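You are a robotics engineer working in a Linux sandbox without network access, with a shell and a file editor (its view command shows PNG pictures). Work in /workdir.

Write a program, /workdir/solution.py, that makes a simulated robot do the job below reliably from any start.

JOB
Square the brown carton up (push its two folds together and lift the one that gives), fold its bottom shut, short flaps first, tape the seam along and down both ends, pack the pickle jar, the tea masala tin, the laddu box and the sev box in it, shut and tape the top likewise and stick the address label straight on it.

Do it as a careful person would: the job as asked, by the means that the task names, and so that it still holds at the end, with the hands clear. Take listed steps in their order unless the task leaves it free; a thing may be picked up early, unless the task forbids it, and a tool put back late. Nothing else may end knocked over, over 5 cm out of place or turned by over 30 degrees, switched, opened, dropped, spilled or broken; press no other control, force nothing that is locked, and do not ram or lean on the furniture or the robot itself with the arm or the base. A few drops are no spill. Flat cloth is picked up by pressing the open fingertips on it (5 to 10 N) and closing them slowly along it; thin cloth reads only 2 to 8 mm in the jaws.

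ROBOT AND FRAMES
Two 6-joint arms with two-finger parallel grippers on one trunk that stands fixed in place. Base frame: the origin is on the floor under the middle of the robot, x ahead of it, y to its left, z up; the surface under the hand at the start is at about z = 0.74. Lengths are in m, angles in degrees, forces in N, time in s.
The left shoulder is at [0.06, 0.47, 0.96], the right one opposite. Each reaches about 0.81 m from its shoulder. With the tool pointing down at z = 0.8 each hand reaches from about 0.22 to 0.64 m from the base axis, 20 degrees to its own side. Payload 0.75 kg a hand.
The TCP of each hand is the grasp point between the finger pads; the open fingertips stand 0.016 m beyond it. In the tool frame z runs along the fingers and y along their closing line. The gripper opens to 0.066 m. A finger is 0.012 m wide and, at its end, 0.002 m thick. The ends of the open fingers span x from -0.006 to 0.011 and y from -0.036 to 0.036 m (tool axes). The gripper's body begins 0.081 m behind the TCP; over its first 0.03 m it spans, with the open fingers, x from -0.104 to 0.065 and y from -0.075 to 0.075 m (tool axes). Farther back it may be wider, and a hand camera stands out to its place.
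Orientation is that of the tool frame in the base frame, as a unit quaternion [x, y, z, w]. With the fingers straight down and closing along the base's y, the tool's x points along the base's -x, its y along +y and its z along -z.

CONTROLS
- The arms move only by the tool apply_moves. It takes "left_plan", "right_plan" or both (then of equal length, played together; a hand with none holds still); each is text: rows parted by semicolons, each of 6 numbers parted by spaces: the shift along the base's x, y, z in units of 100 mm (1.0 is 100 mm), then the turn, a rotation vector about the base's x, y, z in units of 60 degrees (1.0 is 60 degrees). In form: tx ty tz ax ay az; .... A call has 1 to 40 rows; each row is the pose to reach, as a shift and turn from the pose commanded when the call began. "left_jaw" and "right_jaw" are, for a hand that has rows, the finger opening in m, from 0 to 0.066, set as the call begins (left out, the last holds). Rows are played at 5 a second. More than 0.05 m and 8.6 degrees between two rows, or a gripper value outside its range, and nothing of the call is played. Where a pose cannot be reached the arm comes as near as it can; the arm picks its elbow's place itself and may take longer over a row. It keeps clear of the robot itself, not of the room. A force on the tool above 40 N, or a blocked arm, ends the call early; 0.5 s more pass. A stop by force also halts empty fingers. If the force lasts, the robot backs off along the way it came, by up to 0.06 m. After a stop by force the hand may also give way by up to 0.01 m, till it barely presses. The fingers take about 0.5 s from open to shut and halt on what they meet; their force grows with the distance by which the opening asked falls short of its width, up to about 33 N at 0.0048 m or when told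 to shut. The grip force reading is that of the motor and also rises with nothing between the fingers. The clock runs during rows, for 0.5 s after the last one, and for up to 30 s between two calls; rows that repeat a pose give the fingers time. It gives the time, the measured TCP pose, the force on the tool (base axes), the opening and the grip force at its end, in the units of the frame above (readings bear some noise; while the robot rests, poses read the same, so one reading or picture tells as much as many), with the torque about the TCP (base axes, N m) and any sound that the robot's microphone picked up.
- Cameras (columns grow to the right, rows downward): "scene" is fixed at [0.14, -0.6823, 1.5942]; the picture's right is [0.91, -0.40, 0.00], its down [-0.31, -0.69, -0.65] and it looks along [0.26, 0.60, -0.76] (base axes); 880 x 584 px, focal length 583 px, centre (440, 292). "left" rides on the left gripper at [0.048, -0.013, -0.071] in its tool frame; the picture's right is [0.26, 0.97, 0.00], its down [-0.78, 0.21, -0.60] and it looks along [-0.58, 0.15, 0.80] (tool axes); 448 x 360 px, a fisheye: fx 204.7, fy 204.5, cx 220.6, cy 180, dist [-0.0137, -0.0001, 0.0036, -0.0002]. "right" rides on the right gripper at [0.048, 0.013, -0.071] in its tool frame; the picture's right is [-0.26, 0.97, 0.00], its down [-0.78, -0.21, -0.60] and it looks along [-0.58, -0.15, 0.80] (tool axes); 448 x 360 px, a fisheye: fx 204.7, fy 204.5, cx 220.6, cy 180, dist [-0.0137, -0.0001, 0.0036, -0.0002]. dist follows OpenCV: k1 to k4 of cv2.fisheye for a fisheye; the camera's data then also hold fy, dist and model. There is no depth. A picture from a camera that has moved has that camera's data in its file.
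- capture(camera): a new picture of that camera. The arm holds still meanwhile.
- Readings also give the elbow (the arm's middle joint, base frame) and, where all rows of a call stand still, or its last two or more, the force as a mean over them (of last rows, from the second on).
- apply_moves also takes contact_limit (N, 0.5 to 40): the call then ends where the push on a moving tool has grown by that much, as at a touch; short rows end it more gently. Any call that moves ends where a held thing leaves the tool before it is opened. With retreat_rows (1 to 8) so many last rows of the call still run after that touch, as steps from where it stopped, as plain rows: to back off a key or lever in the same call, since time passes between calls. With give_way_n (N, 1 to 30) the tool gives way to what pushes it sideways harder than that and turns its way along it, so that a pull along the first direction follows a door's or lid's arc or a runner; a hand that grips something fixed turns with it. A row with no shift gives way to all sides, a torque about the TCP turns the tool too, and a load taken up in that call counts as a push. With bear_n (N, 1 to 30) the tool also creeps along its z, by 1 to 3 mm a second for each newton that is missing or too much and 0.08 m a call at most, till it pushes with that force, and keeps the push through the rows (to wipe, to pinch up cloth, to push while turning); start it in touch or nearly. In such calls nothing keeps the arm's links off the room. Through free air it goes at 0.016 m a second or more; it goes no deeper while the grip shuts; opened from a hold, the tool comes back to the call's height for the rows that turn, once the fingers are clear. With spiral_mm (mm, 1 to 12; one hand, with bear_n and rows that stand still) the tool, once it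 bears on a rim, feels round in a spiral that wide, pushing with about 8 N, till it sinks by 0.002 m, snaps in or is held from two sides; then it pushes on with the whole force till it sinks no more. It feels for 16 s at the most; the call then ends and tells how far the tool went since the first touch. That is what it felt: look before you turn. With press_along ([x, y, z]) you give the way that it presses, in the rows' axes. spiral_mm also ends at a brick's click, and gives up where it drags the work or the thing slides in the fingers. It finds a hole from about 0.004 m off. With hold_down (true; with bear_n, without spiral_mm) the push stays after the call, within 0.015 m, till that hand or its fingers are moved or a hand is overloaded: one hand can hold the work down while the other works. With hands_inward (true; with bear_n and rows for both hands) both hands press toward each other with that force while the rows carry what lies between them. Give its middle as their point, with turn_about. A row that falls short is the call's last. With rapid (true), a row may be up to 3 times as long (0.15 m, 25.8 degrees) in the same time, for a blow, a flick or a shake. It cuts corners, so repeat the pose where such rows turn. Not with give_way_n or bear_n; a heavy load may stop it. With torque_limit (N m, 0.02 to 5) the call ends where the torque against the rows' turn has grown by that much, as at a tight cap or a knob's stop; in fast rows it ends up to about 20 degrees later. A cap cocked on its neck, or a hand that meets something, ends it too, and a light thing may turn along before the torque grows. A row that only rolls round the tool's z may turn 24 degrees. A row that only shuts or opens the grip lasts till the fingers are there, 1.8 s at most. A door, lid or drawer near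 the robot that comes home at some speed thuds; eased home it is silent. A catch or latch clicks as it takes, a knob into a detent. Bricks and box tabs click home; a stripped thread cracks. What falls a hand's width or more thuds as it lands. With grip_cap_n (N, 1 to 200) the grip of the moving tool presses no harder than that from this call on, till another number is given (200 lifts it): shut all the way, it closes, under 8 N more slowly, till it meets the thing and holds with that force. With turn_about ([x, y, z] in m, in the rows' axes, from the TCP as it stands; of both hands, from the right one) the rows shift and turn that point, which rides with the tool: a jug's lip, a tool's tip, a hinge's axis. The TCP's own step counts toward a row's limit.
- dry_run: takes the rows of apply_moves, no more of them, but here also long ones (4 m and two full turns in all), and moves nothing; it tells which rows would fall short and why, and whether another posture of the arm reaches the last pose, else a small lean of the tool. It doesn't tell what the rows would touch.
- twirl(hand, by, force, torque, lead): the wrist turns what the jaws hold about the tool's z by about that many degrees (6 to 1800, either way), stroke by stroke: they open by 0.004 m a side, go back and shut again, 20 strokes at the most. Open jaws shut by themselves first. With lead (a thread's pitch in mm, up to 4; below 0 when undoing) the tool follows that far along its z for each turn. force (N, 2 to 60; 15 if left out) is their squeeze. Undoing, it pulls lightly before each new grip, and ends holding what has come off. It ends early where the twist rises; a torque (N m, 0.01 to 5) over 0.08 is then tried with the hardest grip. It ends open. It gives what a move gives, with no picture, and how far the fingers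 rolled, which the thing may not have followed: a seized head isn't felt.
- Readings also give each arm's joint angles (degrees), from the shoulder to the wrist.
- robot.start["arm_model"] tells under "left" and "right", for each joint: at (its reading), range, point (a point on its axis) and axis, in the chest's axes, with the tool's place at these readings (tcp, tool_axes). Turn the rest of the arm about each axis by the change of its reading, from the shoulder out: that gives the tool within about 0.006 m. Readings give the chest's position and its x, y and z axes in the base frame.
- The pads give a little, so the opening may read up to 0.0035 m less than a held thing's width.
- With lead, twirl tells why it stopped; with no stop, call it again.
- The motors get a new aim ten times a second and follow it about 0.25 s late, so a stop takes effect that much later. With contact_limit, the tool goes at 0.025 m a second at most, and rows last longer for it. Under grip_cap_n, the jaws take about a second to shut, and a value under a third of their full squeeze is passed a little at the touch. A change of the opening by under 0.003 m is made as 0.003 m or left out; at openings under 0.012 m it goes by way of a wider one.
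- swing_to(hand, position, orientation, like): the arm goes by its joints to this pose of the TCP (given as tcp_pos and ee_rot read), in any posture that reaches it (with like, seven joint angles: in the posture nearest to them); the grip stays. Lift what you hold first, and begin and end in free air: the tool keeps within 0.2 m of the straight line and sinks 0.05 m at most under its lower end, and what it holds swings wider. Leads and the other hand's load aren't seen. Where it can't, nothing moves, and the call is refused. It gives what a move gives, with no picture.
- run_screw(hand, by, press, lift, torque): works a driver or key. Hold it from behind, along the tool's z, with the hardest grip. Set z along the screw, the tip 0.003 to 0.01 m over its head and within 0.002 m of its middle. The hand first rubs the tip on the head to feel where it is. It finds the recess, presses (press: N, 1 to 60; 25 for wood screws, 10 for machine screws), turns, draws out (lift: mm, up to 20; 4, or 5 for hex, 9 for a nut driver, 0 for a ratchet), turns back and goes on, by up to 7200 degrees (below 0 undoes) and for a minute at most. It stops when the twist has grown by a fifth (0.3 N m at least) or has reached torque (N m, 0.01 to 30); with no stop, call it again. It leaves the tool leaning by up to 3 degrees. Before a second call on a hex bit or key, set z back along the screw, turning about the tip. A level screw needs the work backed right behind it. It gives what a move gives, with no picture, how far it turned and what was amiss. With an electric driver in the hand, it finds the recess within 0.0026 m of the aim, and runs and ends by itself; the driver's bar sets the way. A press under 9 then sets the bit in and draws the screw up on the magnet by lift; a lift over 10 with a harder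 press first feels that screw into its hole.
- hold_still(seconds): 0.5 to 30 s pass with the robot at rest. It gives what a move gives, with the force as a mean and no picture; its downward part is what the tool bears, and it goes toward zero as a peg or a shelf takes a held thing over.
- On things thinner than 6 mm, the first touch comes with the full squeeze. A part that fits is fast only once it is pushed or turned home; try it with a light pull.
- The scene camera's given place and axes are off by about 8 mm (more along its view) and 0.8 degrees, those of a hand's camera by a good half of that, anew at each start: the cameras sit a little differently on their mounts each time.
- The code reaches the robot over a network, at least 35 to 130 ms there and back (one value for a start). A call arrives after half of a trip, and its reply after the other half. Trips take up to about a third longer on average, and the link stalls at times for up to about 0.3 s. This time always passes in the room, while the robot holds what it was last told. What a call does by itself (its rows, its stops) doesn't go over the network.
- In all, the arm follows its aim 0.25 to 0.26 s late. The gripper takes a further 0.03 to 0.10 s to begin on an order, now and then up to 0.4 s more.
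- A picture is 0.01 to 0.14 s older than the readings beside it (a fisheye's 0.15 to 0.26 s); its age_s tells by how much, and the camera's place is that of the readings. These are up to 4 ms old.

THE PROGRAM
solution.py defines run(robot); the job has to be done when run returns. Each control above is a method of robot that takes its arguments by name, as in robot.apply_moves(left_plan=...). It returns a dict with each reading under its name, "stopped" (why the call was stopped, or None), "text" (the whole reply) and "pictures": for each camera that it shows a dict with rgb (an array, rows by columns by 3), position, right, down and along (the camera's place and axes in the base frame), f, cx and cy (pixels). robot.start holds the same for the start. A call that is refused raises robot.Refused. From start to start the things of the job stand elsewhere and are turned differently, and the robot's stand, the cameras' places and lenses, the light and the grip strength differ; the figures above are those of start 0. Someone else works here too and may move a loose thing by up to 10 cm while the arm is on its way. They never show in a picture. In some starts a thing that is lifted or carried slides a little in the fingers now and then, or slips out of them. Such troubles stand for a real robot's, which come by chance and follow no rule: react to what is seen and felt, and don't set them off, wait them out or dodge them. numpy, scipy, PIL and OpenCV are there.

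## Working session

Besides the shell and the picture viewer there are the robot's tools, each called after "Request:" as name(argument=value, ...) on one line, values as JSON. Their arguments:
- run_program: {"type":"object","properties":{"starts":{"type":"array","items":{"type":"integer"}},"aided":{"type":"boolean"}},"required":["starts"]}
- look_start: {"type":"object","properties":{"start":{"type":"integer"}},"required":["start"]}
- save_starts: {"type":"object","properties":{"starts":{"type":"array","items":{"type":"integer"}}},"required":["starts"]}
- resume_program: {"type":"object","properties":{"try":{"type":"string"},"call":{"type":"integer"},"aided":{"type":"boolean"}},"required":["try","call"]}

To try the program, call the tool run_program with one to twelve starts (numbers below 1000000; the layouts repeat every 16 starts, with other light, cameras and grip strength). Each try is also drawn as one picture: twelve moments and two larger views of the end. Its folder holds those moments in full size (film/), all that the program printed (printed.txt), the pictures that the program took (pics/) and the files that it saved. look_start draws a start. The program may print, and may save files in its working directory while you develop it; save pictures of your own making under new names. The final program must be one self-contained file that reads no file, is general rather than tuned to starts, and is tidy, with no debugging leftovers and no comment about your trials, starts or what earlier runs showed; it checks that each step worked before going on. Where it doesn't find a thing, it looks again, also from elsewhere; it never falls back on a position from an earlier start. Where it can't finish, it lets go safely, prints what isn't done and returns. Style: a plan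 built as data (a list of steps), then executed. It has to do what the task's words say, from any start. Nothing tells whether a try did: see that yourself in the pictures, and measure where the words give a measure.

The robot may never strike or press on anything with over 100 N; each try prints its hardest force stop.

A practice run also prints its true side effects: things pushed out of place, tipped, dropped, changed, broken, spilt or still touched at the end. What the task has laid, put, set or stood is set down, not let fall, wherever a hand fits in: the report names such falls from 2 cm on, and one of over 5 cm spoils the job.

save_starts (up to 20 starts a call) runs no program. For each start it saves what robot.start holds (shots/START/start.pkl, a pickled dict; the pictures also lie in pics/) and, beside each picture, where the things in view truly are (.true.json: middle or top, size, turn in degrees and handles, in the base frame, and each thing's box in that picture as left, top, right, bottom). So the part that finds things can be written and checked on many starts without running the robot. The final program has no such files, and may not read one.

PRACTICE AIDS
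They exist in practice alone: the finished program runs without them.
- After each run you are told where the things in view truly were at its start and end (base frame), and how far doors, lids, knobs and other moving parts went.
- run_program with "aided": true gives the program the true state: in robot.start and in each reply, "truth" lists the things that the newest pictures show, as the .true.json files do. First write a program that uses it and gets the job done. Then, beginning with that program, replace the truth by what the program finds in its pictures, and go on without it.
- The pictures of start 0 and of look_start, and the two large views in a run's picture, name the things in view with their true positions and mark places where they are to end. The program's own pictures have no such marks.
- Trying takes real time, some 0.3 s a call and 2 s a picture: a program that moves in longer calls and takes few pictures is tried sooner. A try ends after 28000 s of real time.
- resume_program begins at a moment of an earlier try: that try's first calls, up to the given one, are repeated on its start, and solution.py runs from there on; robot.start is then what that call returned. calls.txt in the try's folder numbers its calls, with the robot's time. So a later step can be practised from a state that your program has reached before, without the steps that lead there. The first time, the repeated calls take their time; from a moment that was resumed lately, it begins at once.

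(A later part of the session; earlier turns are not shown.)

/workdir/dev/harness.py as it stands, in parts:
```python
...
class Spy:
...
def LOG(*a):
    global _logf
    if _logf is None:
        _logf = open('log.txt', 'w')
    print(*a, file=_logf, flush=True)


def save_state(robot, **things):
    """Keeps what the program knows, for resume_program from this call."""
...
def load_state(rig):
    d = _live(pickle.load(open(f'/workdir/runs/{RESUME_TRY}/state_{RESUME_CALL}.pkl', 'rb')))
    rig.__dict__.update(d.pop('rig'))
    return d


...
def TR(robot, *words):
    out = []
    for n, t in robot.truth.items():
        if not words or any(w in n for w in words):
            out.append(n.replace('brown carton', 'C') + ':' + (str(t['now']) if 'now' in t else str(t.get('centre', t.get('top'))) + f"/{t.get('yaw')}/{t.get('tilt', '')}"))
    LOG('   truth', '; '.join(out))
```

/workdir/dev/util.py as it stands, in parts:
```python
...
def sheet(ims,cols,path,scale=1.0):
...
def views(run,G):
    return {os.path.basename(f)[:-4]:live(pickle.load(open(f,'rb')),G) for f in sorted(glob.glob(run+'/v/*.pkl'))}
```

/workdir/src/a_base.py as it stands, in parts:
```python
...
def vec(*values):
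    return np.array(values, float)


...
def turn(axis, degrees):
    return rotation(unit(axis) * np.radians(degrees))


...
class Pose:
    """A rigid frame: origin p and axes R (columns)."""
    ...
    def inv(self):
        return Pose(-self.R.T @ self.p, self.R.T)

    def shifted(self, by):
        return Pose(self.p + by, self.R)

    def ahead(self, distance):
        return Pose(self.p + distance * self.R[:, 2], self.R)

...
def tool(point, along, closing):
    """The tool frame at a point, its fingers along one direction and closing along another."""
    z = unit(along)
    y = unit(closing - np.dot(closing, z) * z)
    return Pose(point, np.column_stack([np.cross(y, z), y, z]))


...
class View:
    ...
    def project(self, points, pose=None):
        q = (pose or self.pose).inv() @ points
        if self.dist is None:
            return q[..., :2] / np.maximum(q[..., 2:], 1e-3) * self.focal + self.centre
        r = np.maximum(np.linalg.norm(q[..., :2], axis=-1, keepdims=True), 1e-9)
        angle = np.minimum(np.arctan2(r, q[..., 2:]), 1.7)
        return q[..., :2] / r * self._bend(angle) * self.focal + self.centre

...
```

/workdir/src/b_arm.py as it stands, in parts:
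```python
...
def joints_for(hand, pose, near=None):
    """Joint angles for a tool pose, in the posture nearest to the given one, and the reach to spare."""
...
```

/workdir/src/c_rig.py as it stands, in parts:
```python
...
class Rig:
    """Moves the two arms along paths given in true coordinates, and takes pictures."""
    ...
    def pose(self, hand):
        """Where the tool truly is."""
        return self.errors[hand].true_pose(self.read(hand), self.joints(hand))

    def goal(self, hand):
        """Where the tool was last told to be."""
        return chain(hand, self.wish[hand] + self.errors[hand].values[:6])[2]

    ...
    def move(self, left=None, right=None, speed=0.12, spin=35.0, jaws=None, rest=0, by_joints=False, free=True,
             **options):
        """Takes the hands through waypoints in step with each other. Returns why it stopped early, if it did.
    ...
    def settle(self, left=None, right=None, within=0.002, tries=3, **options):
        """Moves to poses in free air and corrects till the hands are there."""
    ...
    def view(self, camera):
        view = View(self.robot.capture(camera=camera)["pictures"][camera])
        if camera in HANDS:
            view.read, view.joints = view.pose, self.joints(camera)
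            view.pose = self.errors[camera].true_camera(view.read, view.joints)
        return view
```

```bash
cd /workdir; cat src/d_edges.py src/e_flat.py; cat dev/harness.py dev/mk.py dev/e_2.py
```

```text
# ---------------------------------------------------------------- edges in pictures

def sample(image, pixels):
    return ndimage.map_coordinates(image, [pixels[..., 1], pixels[..., 0]], order=1, mode="nearest")


def inside_picture(view, pixels, margin=3):
    height, width = view.rgb.shape[:2]
    return ((pixels >= margin) & (pixels <= vec(width - 1 - margin, height - 1 - margin))).all(-1)


def dark_areas(view, level=70):
    """Where the fingers, the arms and the rim of the lens hide the scene."""
    dark = (cv2.GaussianBlur(view.rgb, (0, 0), 1.0)[..., 0] < level).astype(np.uint8)
    dark = cv2.morphologyEx(dark, cv2.MORPH_OPEN, np.ones((7, 7), np.uint8))
    return cv2.dilate(dark, np.ones((7, 7), np.uint8)).astype(np.float32)


def spread(segments, pitch=0.008, trim=0.004):
    """Points along segments (start, end, inward direction), each with its tangent and inward direction."""
    rows = []
    for a, b, inward in segments:
        length = np.linalg.norm(b - a)
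        for t in np.linspace(trim, length - trim, max(2, int(length / pitch))):
            rows.append([a + (b - a) * t / length, (b - a) / length, inward])
    return np.array(rows)


def trace(view, image, marks, reach, hidden=None, line=False):
    """Looks across each mark for a fall of the image from its inner to its outer side, or for a thin valley.

    Returns the pixel found, the normal there and the strength of the find (0 where it is hidden)."""
    at = view.project(marks[:, 0])
    tangent = view.project(marks[:, 0] + 0.001 * marks[:, 1]) - at
    tangent /= np.linalg.norm(tangent, axis=1, keepdims=True) + 1e-9
    normal = tangent[:, ::-1] * vec(1, -1)
    inward = view.project(marks[:, 0] + 0.001 * marks[:, 2]) - at
    normal *= np.where((normal * inward).sum(1) > 0, -1.0, 1.0)[:, None]
    steps = np.arange(-reach - 4, reach + 4.01, 0.5)
    across = at[:, None] + steps[None, :, None] * normal[:, None]
    profile = np.mean([sample(image, across + k * tangent[:, None]) for k in (-2, -1, 0, 1, 2)], axis=0)
    if line:
        response = ndimage.gaussian_filter1d(profile, 3.0, order=2, axis=1) * 30
    else:
        response = -ndimage.gaussian_filter1d(profile, 2.0, order=1, axis=1) * 6
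    weighted = response * (np.abs(steps) <= reach) * (1 - 0.4 * (steps / reach) ** 2)
    best = np.clip(weighted.argmax(1), 1, len(steps) - 2)
    low, mid, high = (response[np.arange(len(best)), best + k] for k in (-1, 0, 1))
    offset = steps[best] + 0.5 * np.clip(0.5 * (low - high) / np.minimum(low - 2 * mid + high, -1e-9), -1, 1)
    found = at + offset[:, None] * normal
    seen = inside_picture(view, found) & (mid >= low) & (mid >= high)
    if hidden is not None:
        seen &= (sample(hidden, found) < 0.1) & (sample(hidden, at) < 0.1)
    return found, normal, np.where(seen, mid, 0.0)


# ---------------------------------------------------------------- the flat carton and the calibration on it

LENGTH, WIDTH, HEIGHT, FLAP, BOARD = 0.21, 0.14, 0.096, 0.07, 0.0035


def card_colour(view):
    """1 where the picture has the colour of brown card, else 0."""
    r, g, b = np.moveaxis(cv2.GaussianBlur(view.rgb, (0, 0), 1.0).astype(np.float32), 2, 0)
    total = r + g + b + 30
    return (((r - g) / total > 0.03) & ((g - b) / total > 0.025) & ((g - b) / total < 0.15)).astype(np.float32)


def from_above(view, image, z, centre, half, pitch):
    """The image laid on a level, rows along x and columns along y; 0 outside the picture."""
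    xs, ys = (centre[i] + np.arange(-half[i], half[i] + 1e-9, pitch) for i in (0, 1))
    points = np.stack(np.broadcast_arrays(xs[:, None], ys[None, :], z), -1)
    pixels = view.project(points).astype(np.float32)
    return cv2.remap(image, pixels[..., 0], pixels[..., 1], cv2.INTER_LINEAR), points


def flat_marks():
    """The outline and the creases of the flat carton's upper layer; x runs along it from the short wall."""
    def at(u, v):
        return vec(u, v, min(0.0125, 0.0076 + (u + 0.175) / 28))
    edges = [(at(-0.1746, -0.044), at(-0.1746, 0.044), X), (at(0.175, -0.044), at(0.175, 0.044), -X)]
    lines = []
    for s in (-1, 1):
        edges += [(at(-0.172, s * 0.1145), at(-0.038, s * 0.1145), -s * Y),
                  (at(-0.032, s * 0.118), at(0.172, s * 0.118), -s * Y),
                  (at(-0.172, s * 0.05), at(-0.172, s * 0.114), X),
                  (at(0.1717, s * 0.05), at(0.1717, s * 0.118), -X)]
        lines += [(at(-0.172, s * 0.0439), at(-0.038, s * 0.0439), Y),
                  (at(-0.032, s * 0.0478), at(0.172, s * 0.0478), Y),
                  (at(-0.035, s * 0.05), at(-0.035, s * 0.112), X)]
    return spread(edges), spread(lines)


def placed(marks, pose):
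    return np.stack([pose @ marks[:, 0], marks[:, 1] @ pose.R.T, marks[:, 2] @ pose.R.T], 1)


def search_flat(view):
    """The flat carton's rough pose by its colour and size, and how well they match (1 at best)."""
    pitch = 0.006
    evidence = (2 * card_colour(view) - 1) * (1 - dark_areas(view))
    plan, points = from_above(view, evidence, TABLE + 0.01, (0.42, 0.0), (0.45, 0.55), pitch)
    grid = np.stack(np.meshgrid(*[np.arange(-40, 41) * pitch] * 2, indexing="ij"), -1)
    best = (-1.0, None)
    for yaw in range(-140, -39, 4):
        outside = (np.abs(grid @ turn(Z, yaw)[:2, :2]) - (0.175, 0.117)).max(-1)
        template = (outside < 0).astype(np.float32) - ((outside > 0) & (outside < 0.025))
        score = cv2.filter2D(plan, -1, template / np.abs(template).sum(), borderType=cv2.BORDER_CONSTANT)
        i, j = np.unravel_index(score.argmax(), score.shape)
        if score[i, j] > best[0]:
            best = (score[i, j], flat_pose(*points[i, j, :2], yaw))
    return best[1], best[0]


def resect_flat(view, carton):
    """The camera's pose in the flat carton's frame and that pose's covariance, or None."""
    edges, lines = (placed(marks, carton) for marks in flat_marks())
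    rgb, hidden, first = view.rgb.astype(np.float32), dark_areas(view), view.pose
    chroma = 500 * (rgb[..., 0] - rgb[..., 1]) / (rgb.sum(2) + 30)
    for reach in (18, 12, 7, 4, 3, 2.5):
        if reach > 3:
            finds = [(edges, *trace(view, chroma, edges, reach, hidden), 12)]
        else:
            finds = [(edges, *trace(view, rgb[..., 0] - 0.5 * rgb[..., 2], edges, reach, hidden), 12),
                     (lines, *trace(view, rgb.mean(2), lines, reach, hidden, line=True), 3)]
        marks, found, normal = (np.concatenate([f[k][f[3] > f[4]] for f in finds]) for k in range(3))

        def misfit(six):
            gaps = ((view.project(marks[:, 0], first.nudged(six)) - found) * normal).sum(1)
            return np.r_[gaps, six * np.repeat([12, 3], 3) * reach]
        fit = least_squares(misfit, first.to(view.pose), loss="cauchy", f_scale=reach / 6, x_scale=0.01)
        view.pose = first.nudged(fit.x)
    seen, view.pose = view.pose, first
    if (np.abs(fit.fun[:-6]) < 0.7).sum() < 110:
        return None
    axes = np.kron(np.eye(2), carton.R)
    return carton.inv() @ seen, axes.T @ np.linalg.inv(fit.jac.T @ fit.jac) @ axes * 0.25


def solve_errors(sightings, carton):
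    """The errors of both arms and the carton's pose that explain the sightings, and each one's misfit."""
    floor = np.diag([0.0004 ** 2] * 3 + [0.0012 ** 2] * 3)
    weights = [np.linalg.inv(np.linalg.cholesky(s["covariance"] + floor)) for s in sightings]

    def unpack(x):
        errors = {hand: ArmErrors(hand, x[12 * i:12 * i + 12] * ArmErrors.SPREAD) for i, hand in enumerate(HANDS)}
        return errors, carton.nudged(vec(x[24], x[25], 0, 0, 0, 5 * x[26]) * 0.05)

    def misfit(x):
        errors, pose = unpack(x)
        return np.concatenate([w @ s["camera"].to(pose.inv() @ errors[s["hand"]].true_camera(s["read"], s["joints"]))
                               for w, s in zip(weights, sightings)] + [x])
    fit = least_squares(misfit, np.zeros(27), loss="soft_l1", f_scale=2.0, max_nfev=25)
    return *unpack(fit.x), np.linalg.norm(fit.fun[:-27].reshape(-1, 6), axis=1)


def sight_flat(view, hand):
    rough, score = search_flat(view)
    result = resect_flat(view, rough) if score > 0.35 else None
    if result is None:
        return None
    return dict(hand=hand, read=view.read, joints=view.joints, camera=result[0], covariance=result[1], rough=rough)


def survey_poses(hand, target, mount, count):
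    """Tool poses that look at a target from many sides and so tell most about the arm's errors."""
    gaze = mount.R @ unit(vec(0, -0.3, 1))
    toward = heading(target - shoulder(hand))
    choices = []
    for lean, swing, roll, distance in np.array(np.meshgrid(
            (10, 30, 50), range(-120, 121, 40), range(-120, 121, 30), (0.22, 0.3))).reshape(4, -1).T:
        R = turn(Z, toward + swing) @ turn(Y, 90 - lean) @ turn(X, roll - swing) @ TOOL_AXES
        pose = Pose(target - R @ (distance * gaze + mount.p), R)
        q, spare = joints_for(hand, pose)
        body = pose @ HAND_CORNERS
        if (spare > 0.02 and abs(q[3]) < 80 and abs(q[5]) < 125 and 25 < q[4] < 105 and (R @ gaze)[2] < -0.7
                and body[:, 2].min() > 0.87 and (body[:, 0] - 0.5 * (body[:, 2] - TABLE)).max() < 0.48
                and body[:, 0].min() > 0.17):
            effect = np.c_[jacobian(hand, q, pose @ mount.p), np.kron(np.eye(2), R)] * ArmErrors.SPREAD
            choices.append((pose, q, effect / np.repeat([0.0015, 0.003], 3)[:, None]))
    known, chosen = np.eye(12), []
    for _ in range(count):
        choice = choices.pop(int(np.argmax([np.linalg.slogdet(known + c[2].T @ c[2])[1] for c in choices])))
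        known += choice[2].T @ choice[2]
        chosen.append(choice)
    return [c[0] for c in sorted(chosen, key=lambda c: c[1][5] + 0.5 * c[1][3])]


def parked(hand):
    return tool(vec(0.33, 0.43 * SIDE[hand], 1.02), -Z, Y)


def calibrate(rig):
    """Looks at the flat carton from many sides with both hands and sets the arms' errors. Returns its pose."""
    sightings, carton = [], None
    mounts = {hand: rig.read(hand).inv() @ View(rig.robot.start["pictures"][hand]).pose for hand in HANDS}
    rig.move(left=parked("left"), right=tool(vec(0.33, -0.08, 1.02), -Z, Y), speed=0.2, by_joints=True, rest=1)
    carton, score = search_flat(rig.view("right"))
    for hand in ("right", "left"):
        for pose in survey_poses(hand, carton.p, mounts[hand], 7):
            rig.move(**{hand: pose}, speed=0.2, spin=40, by_joints=True, rest=2)
            sighting = sight_flat(rig.view(hand), hand)
            if sighting:
                sightings.append(sighting)
        rig.move(**{hand: parked(hand)}, speed=0.2, spin=40, by_joints=True)
    rig.errors, carton, misfits = solve_errors(sightings, carton)
    LOG('calibrated', carton.p, heading(carton.R[:, 0]), misfits.round(1), [rig.errors[h].values for h in HANDS])
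    return carton


# ================= dev harness (not in the final program)
import pickle, json, time, traceback, os, sys
np.set_printoptions(precision=4, suppress=True, linewidth=200)


class Spy:
    def __init__(self, robot):
        self._r = robot
        self.start = robot.start
        self.Refused = robot.Refused
        self.n = globals().get('RESUME_CALL', 0)
        self.last = robot.start
        self.truth = {t['name']: t for t in robot.start.get('truth', [])}
        self.f = open('log.pkl', 'wb')
        self.tag = ''

    def __getattr__(self, name):
        def call(**kw):
            self.n += 1
            r = getattr(self._r, name)(**kw)
            if 'time_s' in r and 'left_tcp_pos' in r:
                self.last = r
            for t in r.get('truth', []) or []:
                self.truth[t['name']] = t
            rec = {k: v for k, v in r.items() if k != 'pictures'}
            pickle.dump(dict(n=self.n, name=name, kw=kw, reply=rec, tag=self.tag,
                             state={k: v for k, v in self.last.items() if k not in ('pictures', 'text', 'truth', 'arm_model')}), self.f)
            self.f.flush()
            if r.get('stopped'):
                LOG(f'  [{self.n}] stopped:', r['stopped'])
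            extra = {k: v for k, v in r.items() if any(w in k for w in ('sound', 'heard', 'short', 'note'))}
            if extra:
                LOG(f'  [{self.n}]', extra)
            return r
        return call


_logf = None


def LOG(*a):
    global _logf
    if _logf is None:
        _logf = open('log.txt', 'w')
    print(*a, file=_logf, flush=True)


def save_state(robot, **things):
    """Keeps what the program knows, for resume_program from this call."""
    def enc(o):
        if isinstance(o, Rig):
            return {k: v for k, v in o.__dict__.items() if k not in ('robot', 'state')}
        return o
    import copyreg
    sys.modules['solmod'] = _module()
    pickle.dump({k: _plain(enc(v)) for k, v in things.items()}, open(f'state_{robot.n}.pkl', 'wb'))
    LOG('== state saved at call', robot.n, robot.tag, 't', robot.last['time_s'])


def _module():
    import types
    return types.ModuleType('solmod')


def _plain(o):
    if isinstance(o, dict):
        return {k: _plain(v) for k, v in o.items()}
    if isinstance(o, (list, tuple)):
        return type(o)(_plain(v) for v in o)
    if hasattr(o, '__dict__') and type(o).__name__ in globals() and not isinstance(o, np.ndarray):
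        return {'__cls__': type(o).__name__, **{k: _plain(v) for k, v in o.__dict__.items() if k not in ('robot', 'state', 'rig')}}
    return o


def _live(o):
    if isinstance(o, dict):
        d = {k: _live(v) for k, v in o.items() if k != '__cls__'}
        if '__cls__' in o:
            obj = object.__new__(globals()[o['__cls__']]); obj.__dict__.update(d); return obj
        return d
    if isinstance(o, (list, tuple)):
        return type(o)(_live(v) for v in o)
    return o


def load_state(rig):
    d = _live(pickle.load(open(f'/workdir/runs/{RESUME_TRY}/state_{RESUME_CALL}.pkl', 'rb')))
    rig.__dict__.update(d.pop('rig'))
    return d


def mount_of(rig, h):
    return Pose(vec(0.048, -0.013 * SIDE[h], -0.071), np.column_stack([vec(0.26 * SIDE[h], 0.97, 0), vec(-0.78, 0.21 * SIDE[h], -0.6), vec(-0.58, 0.15 * SIDE[h], 0.8)]))


def look_pose(h, target, along, closing, dist, up=0.25):
    R = tool(vec(0, 0, 0), along, closing).R
    M = mount_of(None, h)
    return Pose(target - R @ (dist * unit(M.R @ vec(0, -up, 1)) + M.p), R)


_oldview = Rig.view


def _view(self, camera):
    v = _oldview(self, camera)
    os.makedirs('v', exist_ok=True)
    pickle.dump(_plain(v), open(f'v/{self.robot.n:04d}_{camera}.pkl', 'wb'))
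    return v


Rig.view = _view


def TR(robot, *words):
    out = []
    for n, t in robot.truth.items():
        if not words or any(w in n for w in words):
            out.append(n.replace('brown carton', 'C') + ':' + (str(t['now']) if 'now' in t else str(t.get('centre', t.get('top'))) + f"/{t.get('yaw')}/{t.get('tilt', '')}"))
    LOG('   truth', '; '.join(out))
import sys,glob
src=''.join(open(f).read() for f in sorted(glob.glob('/workdir/src/[a-z]_*.py')))
if len(sys.argv)>1:
    src+=open('/workdir/dev/harness.py').read()+'\n\n'
    for a in sys.argv[2:]: src+=a+'\n'
    src+=open(sys.argv[1]).read()
open('/workdir/solution.py','w').write(src)
compile(src,'solution.py','exec')
def run(robot):
    robot=Spy(robot); rig=Rig(robot); S=load_state(rig); C=S['C']
    # the left camera looks at the right hand
    P=vec(0.42,-0.08,0.88)
    L=look_pose('left',P+Z*0.08,vec(0,-0.75,-0.65),X,0.27,0.3)
    LOG(L.p,joints_for('left',L))
    rig.move(left=L,right=tool(P,-Z,Y),by_joints=True,speed=0.2,rest=2)
    for yaw,w in ((0,0.066),(90,0.066),(90,0.0)):
        rig.move(right=tool(P,-Z,turn(Z,yaw)@Y),jaws={'right':w},rest=3)
        rig.view('left'); LOG('R',rig.pose('right').p.tolist(),rig.pose('right').R.tolist())
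    rig.move(left=parked('left'),by_joints=True,jaws={'right':0.066})
    u,v=C.R[:,0],C.R[:,1]
    def hand(h,tip,elev):
        s=-SIDE[h]
        al=-s*u*np.cos(np.radians(elev))-Z*np.sin(np.radians(elev))
        return tool(tip,al,s*-v if False else -v*s).ahead(-0.016)
    Lp=hand('left',C@vec(-0.175-0.012,0,0.003),55); Rp=hand('right',C@vec(0.175+0.014,0,0.002),68)
    LOG(joints_for('left',Lp),joints_for('right',Rp))
    rig.settle(left=Lp.shifted(Z*0.05),right=Rp.shifted(Z*0.06),by_joints=True)
    rig.move(left=Lp.shifted(-Z*0.003),right=Rp.shifted(-Z*0.002),speed=0.04,rest=2,free=False)
    save_state(robot,rig=rig,C=C)
    rig.view('scene');rig.view('left');rig.view('right')
    Lp=Lp.shifted(u*0.010-Z*0.003)
    rig.move(left=Lp,right=Rp.shifted(-u*0.018),speed=0.03,rest=2,free=False)
    rig.view('scene');rig.view('right'); TR(robot,'wall','inside')
    hinge=C@vec(0.035,0,0.003)
    def arc(a): 
        r=0.14-0.02*min(1,a/60)
        return hand('right',hinge+turn(-v,a)@(u*r-Z*0.004*min(1,a/20)),68-0.25*a)
    for a0,a1 in ((5,20),(20,50),(50,90),(90,115)):
        rig.move(left=Lp,right=[arc(a) for a in np.linspace(a0,a1,6)],speed=0.04,rest=1,free=False)
        rig.view('scene');rig.view('right'); TR(robot,'wall','inside')
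    rig.move(right=[arc(a) for a in np.linspace(115,40,6)],speed=0.05,rest=1)
    rig.view('scene');rig.view('right'); TR(robot,'wall','inside')
    rig.state=robot.hold_still(seconds=5)
    rig.view('scene'); TR(robot,'wall','inside')
```

View /workdir/start0/pics/000_scene.png

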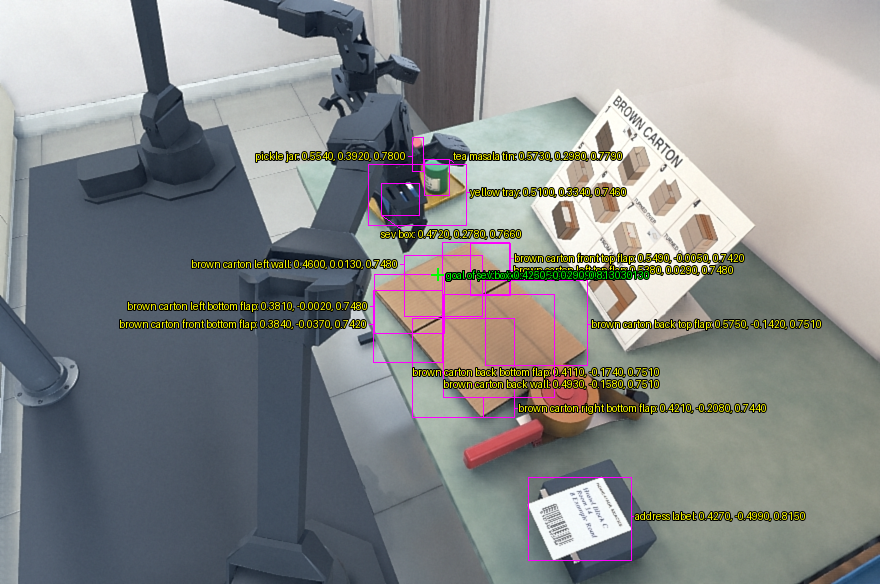

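```bash
cd /workdir; cat dev/util.py dev/show.py dev/calfit.py | head -130; ls runs/007_start8 runs/007_start8/v; cat runs/007_start8/log.txt | cut -c1-400 | head -40; cat shots/8/pics/*scene*.true.json | head -c 5000; ls shots/8 shots/8/pics
```

```text
import sys,json,pickle,glob,os
sys.path.insert(0,'/workdir/src')
import numpy as np, cv2
from PIL import Image
np.set_printoptions(precision=4,suppress=True,linewidth=200)
def load_src(files=None):
    g={}
    for f in sorted(glob.glob('/workdir/src/[a-z]_*.py')):
        if files and os.path.basename(f)[0] not in files: continue
        exec(compile(open(f).read(),f,'exec'),g)
    g={k:v for k,v in g.items() if not k.startswith('__')}
    return g
def loadpic(path):
    d=json.load(open(path[:-4]+'.json')); d['rgb']=np.array(Image.open(path).convert('RGB')); return d
def truth(start):
    T={}
    for c in ['scene','left','right']:
        for t in json.load(open(f'/workdir/shots/{start}/pics/000_{c}.true.json'))['things']: T[t['name']]=t
    return T
def sheet(ims,cols,path,scale=1.0):
    ims=[np.array(Image.open(i).convert('RGB')) if isinstance(i,str) else i for i in ims]
    ims=[cv2.resize(i,None,fx=scale,fy=scale,interpolation=cv2.INTER_CUBIC if scale>1 else cv2.INTER_AREA) if scale!=1 else i for i in ims]
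    h=max(i.shape[0] for i in ims); w=max(i.shape[1] for i in ims)
    rows=(len(ims)+cols-1)//cols
    W=np.zeros((rows*h,cols*w,3),np.uint8)
    for k,i in enumerate(ims):
        if i.ndim==2: i=np.dstack([i]*3)
        W[k//cols*h:k//cols*h+i.shape[0],k%cols*w:k%cols*w+i.shape[1]]=i
    Image.fromarray(W).save(path)
def draw(view,segs,s=2,col=(0,255,0),im=None,pose=None):
    if im is None: im=cv2.resize(view.rgb,None,fx=s,fy=s,interpolation=cv2.INTER_CUBIC)
    for a,b in segs:
        P=np.linspace(a,b,12); q=(view.project(P,pose)+0.5)*s-0.5
        cv2.polylines(im,[np.round(np.clip(q,-1e4,1e4)*16).astype(np.int32)],False,col,1,cv2.LINE_AA,4)
    return im
def lastrun(k=1): return sorted(glob.glob('/workdir/runs/*'),key=lambda p:(int(os.path.basename(p).split('_')[0]),os.path.getmtime(p)))[-k]
def live(o,G):
    if isinstance(o,dict):
        d={k:live(v,G) for k,v in o.items() if k!='__cls__'}
        if '__cls__' in o:
            obj=object.__new__(G[o['__cls__']]); obj.__dict__.update(d); return obj
        return d
    if isinstance(o,(list,tuple)): return type(o)(live(v,G) for v in o)
    return o
def views(run,G):
    return {os.path.basename(f)[:-4]:live(pickle.load(open(f,'rb')),G) for f in sorted(glob.glob(run+'/v/*.pkl'))}
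# usage: show.py [run] [first] [last] [cols] [scale] ; contact sheet of the program's pictures
from util import *
import argparse
p=argparse.ArgumentParser(); p.add_argument('-r',default=None); p.add_argument('-a',type=int,default=0); p.add_argument('-b',type=int,default=99999)
p.add_argument('-c',type=int,default=4); p.add_argument('-s',type=float,default=1.0); p.add_argument('-k',default=''); p.add_argument('-crop',default=None); p.add_argument('-n',default=None); p.add_argument('-o',default='a')
a=p.parse_args()
run=lastrun() if a.r is None else sorted(glob.glob('/workdir/runs/'+a.r+'*'))[0]
ims=[]
for f in sorted(glob.glob(run+'/v/*.pkl')):
    name=os.path.basename(f)[:-4]; n=int(name[:4])
    if a.a<=n<=a.b and a.k in name and (a.n is None or n in map(int,a.n.split(','))):
        im=pickle.load(open(f,'rb'))['rgb']
        if 'scene' in name:
            if a.crop: x0,y0,x1,y1=map(int,a.crop.split(',')); im=im[y0:y1,x0:x1]
            k=min(448/im.shape[1],360/im.shape[0])*a.s
        else: k=a.s
        im=cv2.resize(im,None,fx=k,fy=k,interpolation=cv2.INTER_CUBIC if k>1 else cv2.INTER_AREA)
        cv2.putText(im,name,(3,12),0,0.45,(255,255,0),1); ims.append(im)
sheet(ims,a.c,f'/workdir/tmp/{a.o}.png'); print(run,len(ims))
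import sys; sys.path.insert(0,'/workdir/dev')
from util import *
globals().update(load_src()); os.chdir("/workdir")
def readlog(run):
    f=open(run+'/log.pkl','rb'); L=[]
    while True:
        try: L.append(pickle.load(f))
        except EOFError: return L
def captures(run):
    L=[r for r in readlog(run) if r['name']=='capture']
    F=[f for f in sorted(glob.glob(run+'/pics/*.png'),key=lambda f:int(os.path.basename(f).split('_')[0])) if not os.path.basename(f).startswith('000')]
    F=F[len(F)-len(L):]
    return list(zip(L,F))
def cframe(T):
    a=np.array(T['brown carton left wall']['centre']); b=np.array(T['brown carton back wall']['centre'])
    yaw=heading(b-a); u=turn(Z,yaw)@X
    c=(a+0.035*u+b-0.14*u)/2
    return flat_pose(c[0],c[1],yaw)
def chroma(v):
    f=v.rgb.astype(np.float32)
    return (f[...,0]-f[...,1])/(f.sum(2)+30)
def outline():
    S=[]
    zl=lambda u:0.0075+(u+.105)/.14*0.005
    for s in (-1,1):
        S.append((vec(-.102,s*.1145,zl(-.102)),vec(.032,s*.1145,zl(.032)),-s*Y))
        S.append((vec(.038,s*.118,.0125),vec(.242,s*.118,.0125),-s*Y))
        S.append((vec(-.102,s*.05,.007),vec(-.102,s*.114,.007),X))
        S.append((vec(.242,s*.05,.0125),vec(.242,s*.118,.0125),-X))
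    S.append((vec(-.105,-.044,.007),vec(-.105,.044,.007),X))
    S.append((vec(.245,-.044,.0125),vec(.245,.044,.0125),-X))
    return S
def place(C,m): return np.stack([C@m[:,0],m[:,1]@C.R.T,m[:,2]@C.R.T],1)
def fit(v,C):
    m=place(C,spread(outline())); im=chroma(v); hid=dark_areas(v); P0=v.pose
    for reach in (22,14,8,4,3):
        f,n,s=trace(v,im,m,reach,hid); k=s>0.025
        def res(x):
            return np.r_[((v.project(m[k,0],P0.nudged(x))-f[k])*n[k]).sum(1), x[:3]/0.02*reach/4, x[3:]/0.08*reach/4]
        r=least_squares(res,P0.to(v.pose),loss='cauchy',f_scale=reach/5,x_scale=0.01); v.pose=P0.nudged(r.x)
    return r,k.sum()
if __name__=='__main__':
    acc=0;cnt=0
    for run,s in [('runs/004_start8',8),('runs/004_start3',3)]:
        C=cframe(truth(s))
        for f in sorted(glob.glob(run+'/pics/*.png'))[3:]:
            v=View(loadpic(f)); r,k=fit(v,C)
            e=np.median(np.abs(r.fun[:-6]))
            #print(f,k,round(e,2),(r.x[:3]*1000).round(0),np.degrees(r.x[3:]).round(1))
            if k>100 and e<0.4:
                u,w=np.meshgrid(np.arange(-.13,.27,.0004),np.arange(-.14,.14,.0004))
                P=C@np.dstack([u,w,np.minimum(0.0125,0.0075+(u+.105)/.14*0.005)]); q=v.project(P).astype(np.float32)
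                im=cv2.remap(v.rgb.astype(np.float32),q[...,0],q[...,1],cv2.INTER_CUBIC)
                ok=(cv2.remap(1-dark_areas(v),q[...,0],q[...,1],cv2.INTER_LINEAR)>0.99)/np.linalg.norm(P-v.pose.p,axis=2)**4
                acc=acc+im*ok[...,None]; cnt=cnt+ok
    im=acc/cnt[...,None]; np.save('tmp/avg.npy',im)
    Image.fromarray(np.clip(im,0,255).astype(np.uint8)).save('tmp/a.png')
runs/007_start8:
calls.txt
film
film.png
log.pkl
log.txt
pics
printed.txt
solution.py
state_45.pkl
v

runs/007_start8/v:
0035_left.pkl
0037_left.pkl
0039_left.pkl
0046_scene.pkl
0047_left.pkl
0048_right.pkl
0050_scene.pkl
0051_right.pkl
0053_scene.pkl
0054_right.pkl
0056_scene.pkl
0057_right.pkl
0059_scene.pkl
0060_right.pkl
0062_scene.pkl
0063_right.pkl
0065_scene.pkl
0066_right.pkl
0068_scene.pkl
[0.4105 0.0853 1.0482] (array([ 33.7055,  13.3437,  88.0224,  48.3342,  57.3029, -75.7336]), np.float64(0.13101997456262748))
   mv 33 ('l', [-1, 3, -5, 1, 0, 0], [-3, 3, -1]) ('r', [3, -5, -7, -1, 0, 0], [-4, -5, 1])
   mv 34 ('r', [0, -1, -2, -1, 0, 0], [0, -1, -2])
R [0.4195949677013341, -0.0808720002766101, 0.8781975133417653] [[-0.9999597210338403, -0.0023776941128976813, -0.008654645031978063], [-0.002285355316057521, 0.9999405309001544, -0.010663574175496198], [0.008679485065568135, -0.010643365718720404, -0.9999056882052298]]
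   mv 36 ('r', [-4, 2, 3, 1, 2, 0], [0, 0, -2])
R [0.4163987983819073, -0.07834659696602507, 0.8832418531783329] [[-0.0024538165809985545, -0.9993892719852894, -0.03485773694461446], [-0.9999435725336887, 0.002091906600145273, 0.01041516564148786], [-0.010335885678072197, 0.03488132691698231, -0.999338012135914]]
   mv 38 ('r', [3, 0, 4, 0, 0, 0], [2, 2, 0])
R [0.4231903828882674, -0.08027191145705724, 0.8837850357367] [[0.0017852867983477708, -0.9999960575364641, 0.00216740918526497], [-0.9999935830842017, -0.0017920057460959105, -0.0031020164127899662], [0.003105888192917476, -0.002161857288232651, -0.9999928398901653]]
   mv 40 ('l', [-5, 1, 7, 1, 0, -1], [3, 0, 1]) ('r', [0, 1, 0, 0, 0, 0], [2, 3, 0])
(array([  21.3892,   35.9635,  109.8468,   61.5603,   37.5014, -120.5178]), np.float64(0.2108307748434231)) (array([ 30.8147,  35.9827, 102.8324,  34.6009,  34.3693, -86.5507]), np.float64(0.18347224095242642))
   mv 41 ('l', [2, -2, -6, -1, 1, 0], [-2, 1, 2]) ('r', [-1, -1, -5, 0, 1, 0], [4, 2, -2])
   mv 42 ('l', [-2, 2, -2, 0, 0, 0], [4, -1, -2]) ('r', [0, -1, 0, 0, 0, 0], [4, 2, -2])
   mv 43 ('l', [2, -1, 3, 0, 0, 0], [0, 0, -2])
   mv 44 ('l', [0, -1, 3, 0, 0, 0], [0, -1, 0])
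   mv 45 ('l', [0, 2, 6, 0, 0, 0], [-15, 9, 21]) ('r', [-2, 6, 7, 1, -1, 2], [-5, 0, 11])
== state saved at call 45  t 76.1
  [49] stopped: stopped in row 5 (left hand): the force on the tool passed its limit at 45 N (the readings are from after the stop); the commanded pose is now the measured one
   truth C inside:[0.381, 0.094, 0.813]/-89.0/; C left wall:2.0; C back wall:178.0; C right wall:2.0
   mv 52 ('l', [6, 6, 6, 0, -1, 0], [-8, 15, 16]) ('r', [0, -6, -1, 0, 0, 0], [1, 1, -2])
   truth C inside:[0.381, 0.094, 0.813]/-89.0/; C left wall:2.0; C back wall:178.0; C right wall:2.0
   mv 55 ('l', [6, 6, 6, 0, -1, 0], [-8, 13, 16]) ('r', [3, -1, 1, 0, -1, 0], [0, 1, -2])
   truth C inside:[0.381, 0.094, 0.813]/-89.0/; C left wall:2.0; C back wall:178.0; C right wall:2.0
   mv 58 ('l', [6, 5, 6, 0, -1, 0], [-8, 14, 17]) ('r', [4, -2, -1, 0, -1, 0], [-3, -3, 2])
   truth C inside:[0.381, 0.094, 0.813]/-89.0/; C left wall:2.0; C back wall:178.0; C right wall:2.0
   mv 61 ('l', [6, 5, 6, 0, -1, 0], [-8, 15, 18]) ('r', [2, -3, -3, 0, -1, -1], [-4, -3, 2])
   truth C inside:[0.381, 0.094, 0.813]/-89.0/; C left wall:2.0; C back wall:178.0; C right wall:2.0
   mv 64 ('r', [2, -4, -1, 0, 0, -1], [3, 4, -2])
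   truth C inside:[0.381, 0.094, 0.813]/-89.0/; C left wall:2.0; C back wall:178.0; C right wall:2.0
   truth C inside:[0.381, 0.094, 0.813]/-89.0/; C left wall:2.0; C back wall:178.0; C right wall:2.0
{"time_s": 0.0, "things": [{"name": "brown carton", "centre": [0.424, 0.09, 0.742], "size": [0.21, 0.096, 0.004], "yaw": -90.0, "tilt": 0, "foot_top_z": [0.74, 0.743]}, {"name": "pickle jar", "centre": [0.429, 0.327, 0.78], "size": [0.052, 0.052, 0.072], "yaw": 140.0, "tilt": 0, "foot_top_z": [0.744, 0.816], "box": [325, 356, 349, 394]}, {"name": "brown carton inside", "top": [0.382, 0.09, 0.813], "size": [0.198, 0.128], "yaw": -90.0}, {"name": "tea masala tin", "centre": [0.365, 0.398, 0.779], "size": [0.056, 0.056, 0.07], "yaw": 126.0, "tilt": 0, "foot_top_z": [0.744, 0.814], "box": [316, 395, 347, 436]}, {"name": "laddu box", "centre": [0.506, 0.395, 0.764], "size": [0.05, 0.085, 0.04], "yaw": 135.0, "tilt": 0, "foot_top_z": [0.744, 0.784], "box": [266, 361, 312, 391]}, {"name": "sev box", "centre": [0.442, 0.467, 0.766], "size": [0.045, 0.08, 0.045], "yaw": 135.0, "tilt": 0, "foot_top_z": [0.744, 0.789], "box": [259, 401, 304, 431]}, {"name": "address label", "centre": [0.393, -0.395, 0.815], "size": [0.076, 0.114, 0.0], "yaw": -90.0, "tilt": 0, "foot_top_z": [0.814, 0.816], "box": [544, 189, 600, 218]}, {"name": "brown carton back bottom flap", "centre": [0.341, -0.05, 0.751], "handles": [[0.313, -0.084, 0.751]], "moves": "turns", "axis": [0.0, -1.0, 0.0], "pivot": [0.376, -0.05, 0.751], "now": 0.0, "shut_open": [90.0, 0.0], "box": [448, 272, 531, 341]}, {"name": "brown carton back wall", "centre": [0.425, -0.05, 0.751], "moves": "turns", "axis": [-1.0, 0.0, 0.0], "pivot": [0.425, -0.155, 0.749], "now": 178.0, "shut_open": [90.0, 0.0], "box": [416, 250, 509, 323]}, {"name":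 "brown carton front bottom flap", "centre": [0.341, 0.09, 0.742], "handles": [[0.313, 0.124, 0.742]], "moves": "turns", "axis": [0.0, 1.0, 0.0], "pivot": [0.376, 0.09, 0.742], "now": 0.0, "shut_open": [90.0, 0.0], "box": [430, 323, 490, 377]}, {"name": "brown carton left bottom flap", "centre": [0.345, 0.125, 0.748], "handles": [[0.317, 0.103, 0.749]], "moves": "turns", "axis": [0.0, -1.0, 0.03], "pivot": [0.38, 0.125, 0.748], "now": 0.0, "shut_open": [90.0, 0.0], "box": [414, 322, 468, 375]}, {"name": "brown carton left wall", "centre": [0.424, 0.125, 0.748], "moves": "turns", "axis": [-1.0, 0.0, 0.0], "pivot": [0.424, 0.055, 0.749], "now": 2.0, "shut_open": [90.0, 0.0], "box": [378, 300, 445, 349]}, {"name": "brown carton back top flap", "centre": [0.508, -0.05, 0.751], "handles": [[0.536, -0.05, 0.751]], "moves": "turns", "axis": [0.0, 1.0, 0.0], "pivot": [0.473, -0.05, 0.751], "now": 0.0, "shut_open": [90.0, 0.0], "box": [396, 243, 478, 298]}, {"name": "brown carton front top flap", "centre": [0.508, 0.09, 0.742], "handles": [[0.536, 0.09, 0.742]], "moves": "turns", "axis": [0.0, -1.0, 0.0], "pivot": [0.473, 0.09, 0.742], "now": 0.0, "shut_open": [90.0, 0.0], "box": [363, 283, 416, 308]}, {"name": "brown carton left top flap", "centre": [0.504, 0.125, 0.748], "handles": [[0.532, 0.125, 0.748]], "moves": "turns", "axis": [0.0, 1.0, -0.03], "pivot": [0.469, 0.125, 0.748], "now": 0.0, "shut_open": [90.0, 0.0], "box": [363, 283, 416, 332]}, {"name": "yellow tray", "centre": [0.438, 0.399, 0.746], "size": [0.2, 0.22, 0.012], "yaw": 132.0, "tilt": 0, "foot_top_z": [0.74, 0.752], "box": [249, 358, 362, 448]}]}shots/8:
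pics
start.pkl

shots/8/pics:
000_left.json
000_left.png
000_left.true.json
000_right.json
000_right.png
000_right.true.json
000_scene.json
000_scene.png
000_scene.true.json
```

```bash
cd /workdir; cat > dev/handshape.py <<'E'
from calfit import *
import ast
V=views('runs/007_start8',globals())
Rs=[l for l in open('runs/007_start8/log.txt') if l.startswith('R ')]
ims=[]
for k,l in zip(('0035_left','0037_left','0039_left'),Rs):
    p=ast.literal_eval(l[2:l.index(']')+1]); R=ast.literal_eval(l[l.index(']')+2:]); P=Pose(p,R); v=V[k]
    cam=P.inv()@v.pose.p; print(cam)
    # plane through the TCP facing the camera
    ax=1 if abs(cam[0])>abs(cam[1]) else 0
    a,b=np.meshgrid(np.arange(-0.12,0.12,0.0004),np.arange(-0.2,0.04,0.0004))
    pts=np.zeros(a.shape+(3,)); pts[...,ax]=a; pts[...,2]=b
    if ax==0 and k=='0035_left': pts[...,1]=np.sign(cam[1])*0.035
    q=v.project(P@pts).astype(np.float32)
    im=cv2.remap(v.rgb,q[...,0],q[...,1],cv2.INTER_CUBIC)
    im=np.clip((im/255.)**0.5*255,0,255).astype(np.uint8)
    for g in np.arange(-0.12,0.121,0.02):
        c=int((g+0.12)/0.0004); im[::6,min(c,599)]=(255,255,0)
        cv2.putText(im,f'{g*1000:.0f}',(c-8,595),0,0.35,(255,0,0),1)
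    for g in np.arange(-0.2,0.041,0.02):
        c=int((g+0.2)/0.0004); im[min(c,599),::6]=(255,255,0)
        cv2.putText(im,f'{g*1000:.0f}',(0,c),0,0.35,(255,0,0),1)
    ims.append(im)
sheet(ims,3,'tmp/a.png')
E
cd dev; python3 handshape.py
```

```text
[ 0.0214  0.251  -0.1827]
[-0.2517  0.0235 -0.172 ]
[-0.2513  0.0226 -0.1756]
```

View /workdir/tmp/a.png

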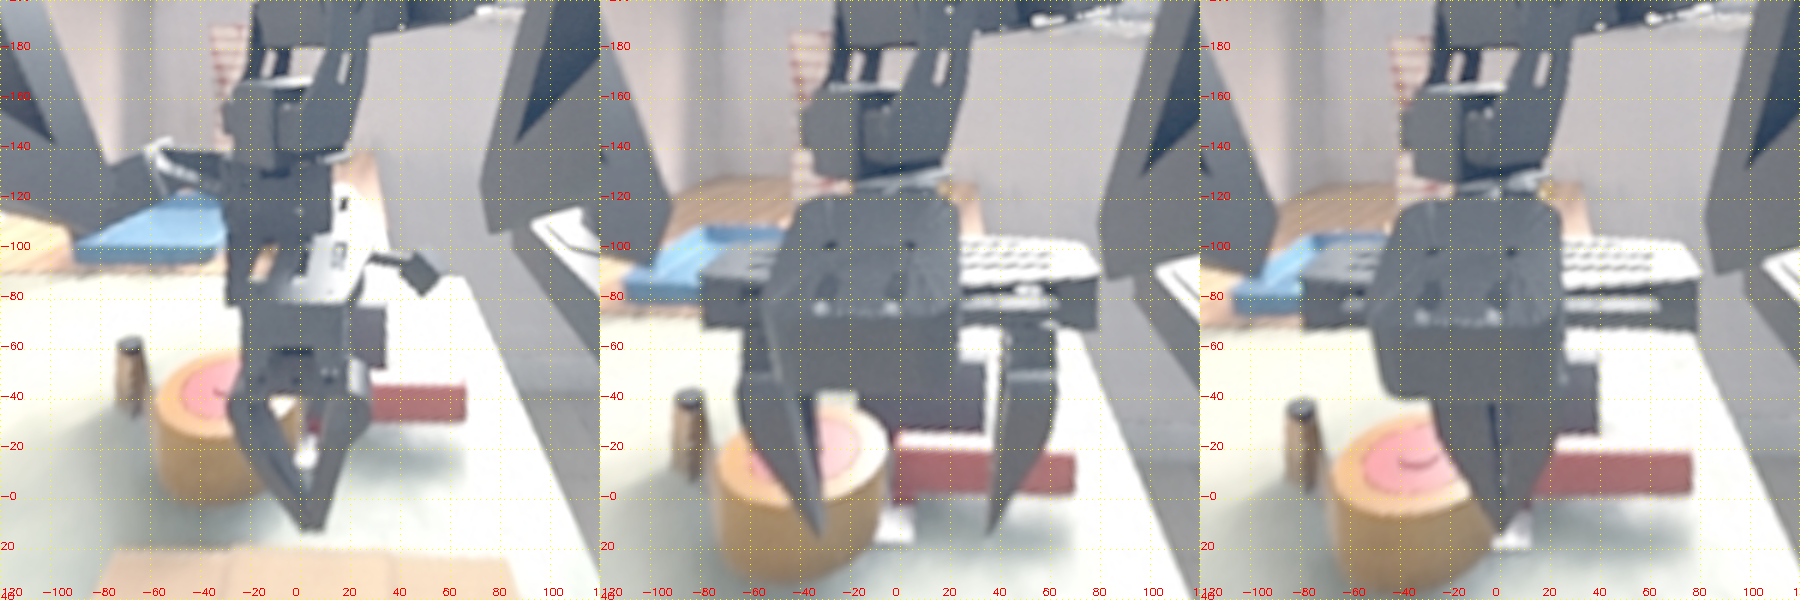

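```bash
cd /workdir
cat > dev/e_3.py <<'E'
def run(robot):
    robot=Spy(robot); rig=Rig(robot); S=load_state(rig); C=S['C']
    u,v=C.R[:,0],C.R[:,1]
    def lefth(p,a):
        R=turn(v,-a)
        return tool(p,R@-Z,R@-u).ahead(-0.016)
    def righth(p,a,s):
        R=turn(v,a); T=tool(p,R@-Z,R@-u)
        return T.shifted(T.R@vec(0,0.033,s-0.016))
    def pair(th,sq,s=None,lift=0):
        d=0.14*(1-np.cos(np.radians(th)))*0.9
        a=np.clip(th-48,0,55)
        L=lefth(C@vec(-0.175-0.003+d,0,0.001+max(0,th-90)*0.001),a)
        F=C@vec(0.035+d+0.14*np.cos(np.radians(th))-sq,0,0.001+0.14*np.sin(np.radians(th))+lift)
        s=np.interp(th,[2,15,90],[0.006,0.012,0.03])
        return L,righth(F,np.interp(th,[0,20,90],[28,28,45]),s)
    L,R=pair(2,-0.012); L=L.shifted(-u*0.007)
    LOG(L.R,R.R,joints_for('left',L),joints_for('right',R))
    rig.settle(left=L.shifted(Z*0.09),right=R.shifted(Z*0.07),by_joints=True,jaws={'left':0.0},tries=1)
    rig.move(left=L.shifted(Z*0.015),right=R.shifted(Z*0.015),speed=0.06,rest=1)
    rig.move(left=L.shifted(-Z*0.002),right=R.shifted(-Z*0.002),speed=0.03,rest=2,free=False)
    rig.view('scene');rig.view('left');rig.view('right')
    L,R=pair(2,0.008)
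    rig.move(left=L,right=R,speed=0.02,rest=2,free=False)
    rig.view('scene');rig.view('right'); TR(robot,'wall','inside')
    save_state(robot,rig=rig,C=C)
    for a0,a1 in ((3,12),(12,30),(30,60),(60,90),(90,110)):
        P=[pair(a,0.008) for a in np.linspace(a0,a1,6)]
        rig.move(left=[p[0] for p in P],right=[p[1] for p in P],speed=0.04,rest=1,free=False)
        rig.view('scene');rig.view('right'); TR(robot,'wall','inside')
    rig.move(right=rig.goal('right').shifted(u*0.1+Z*0.03),speed=0.05,rest=1)
    rig.view('scene');rig.view('right'); TR(robot,'wall','inside')
    rig.state=robot.hold_still(seconds=5)
    rig.view('scene'); TR(robot,'wall','inside')
E
python3 dev/mk.py dev/e_3.py 'RESUME_CALL=32' "RESUME_TRY='006_start8'"
```

```text
(no output)
```

Request:
resume_program(try="006_start8", call=32, aided=true)

```text
start 8: the program ran to its end; ended at 82 s after 30 calls; force stops 2, the hardest at 47 N; side effects: none; picture: runs/008_start8/film.png
truly, at the start (base frame, m): brown carton middle [0.424, 0.09, 0.742], turned -90.0 degrees; pickle jar middle [0.429, 0.327, 0.78], turned 140.0 degrees; brown carton inside top [0.382, 0.09, 0.813], turned -90.0 degrees; tea masala tin middle [0.365, 0.398, 0.779], turned 126.0 degrees; laddu box middle [0.506, 0.395, 0.764], turned 135.0 degrees; sev box middle [0.442, 0.467, 0.766], turned 135.0 degrees; address label middle [0.393, -0.395, 0.815], turned -90.0 degrees; brown carton back bottom flap middle [0.341, -0.05, 0.751], turned to 0.0 degrees (shut 90.0, open 0.0); brown carton back wall middle [0.425, -0.05, 0.751], turned to 178.0 degrees (shut 90.0, open 0.0); brown carton front bottom flap middle [0.341, 0.09, 0.742], turned to 0.0 degrees (shut 90.0, open 0.0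); brown carton left bottom flap middle [0.345, 0.125, 0.748], turned to 0.0 degrees (shut 90.0, open 0.0); brown carton left wall middle [0.424, 0.125, 0.748], turned to 2.0 degrees (shut 90.0, open 0.0); brown carton back top flap middle [0.508, -0.05, 0.751], turned to 0.0 degrees (shut 90.0, open 0.0); brown carton front top flap middle [0.508, 0.09, 0.742], turned to 0.0 degrees (shut 90.0, open 0.0); brown carton left top flap middle [0.504, 0.125, 0.748], turned to 0.0 degrees (shut 90.0, open 0.0); yellow tray middle [0.438, 0.399, 0.746], turned 132.0 degrees
truly, at the end (base frame, m): brown carton middle [0.436, -0.002, 0.76], turned -90.0 degrees; pickle jar middle [0.429, 0.327, 0.78], turned 140.0 degrees; brown carton inside top [0.393, 0.009, 0.83], turned -90.0 degrees; tea masala tin middle [0.365, 0.398, 0.779], turned 126.0 degrees; laddu box middle [0.506, 0.395, 0.764], turned 135.0 degrees; sev box middle [0.442, 0.467, 0.766], turned 135.0 degrees; address label middle [0.393, -0.395, 0.815], turned -90.0 degrees; brown carton left wall middle [0.436, 0.034, 0.76], turned to 2.0 degrees (shut 90.0, open 0.0); brown carton left bottom flap middle [0.356, 0.033, 0.759], turned to -0.1 degrees (shut 90.0, open 0.0); brown carton left top flap middle [0.516, 0.034, 0.761], turned to 0.1 degrees (shut 90.0, open 0.0); brown carton right wall middle [0.437, -0.175, 0.791], turned to 2.0 degrees (shut 90.0, open 0.0); brown carton front bottom flap middle [0.353, -0.003, 0.759], turned to 0.5 degrees (shut 90.0, open 0.0); brown carton front top flap middle [0.52, -0.001, 0.761], turned to -0.1 degrees (shut 90.0, open 0.0); brown carton back wall middle [0.437, -0.139, 0.791], turned to 178.0 degrees (shut 90.0, open 0.0); brown carton right bottom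 flap middle [0.357, -0.175, 0.789], turned to -0.1 degrees (shut 90.0, open 0.0); red tape gun middle [0.462, -0.258, 0.769], turned -1.0 degrees
truly, parts that move: brown carton back bottom flap turns from 90 (shut) to 0 (open) degrees: 0 at the start, 0 to 0.1 on the way, 0.1 at the end; brown carton back wall turns from 90 (shut) to 0 (open) degrees: 178 at the start, 177.9 to 178 on the way, 178 at the end; brown carton front bottom flap turns from 90 (shut) to 0 (open) degrees: 0 at the start, 0 to 0.5 on the way, 0.5 at the end; brown carton left bottom flap turns from 90 (shut) to 0 (open) degrees: 0 at the start, -0.1 to 0 on the way, -0.1 at the end; brown carton left wall turns from 90 (shut) to 0 (open) degrees: 2 at the start, 2 to 2.1 on the way, 2 at the end; brown carton back top flap turns from 90 (shut) to 0 (open) degrees: 0 at the start, 0 to 0.3 on the way, 0.3 at the end; brown carton front top flap turns from 90 (shut) to 0 (open) degrees: 0 at the start, -0.1 to 0 on the way, -0.1 at the end; brown carton left top flap turns from 90 (shut) to 0 (open) degrees: 0 at the start, 0 to 0.1 on the way, 0.1 at the end
```

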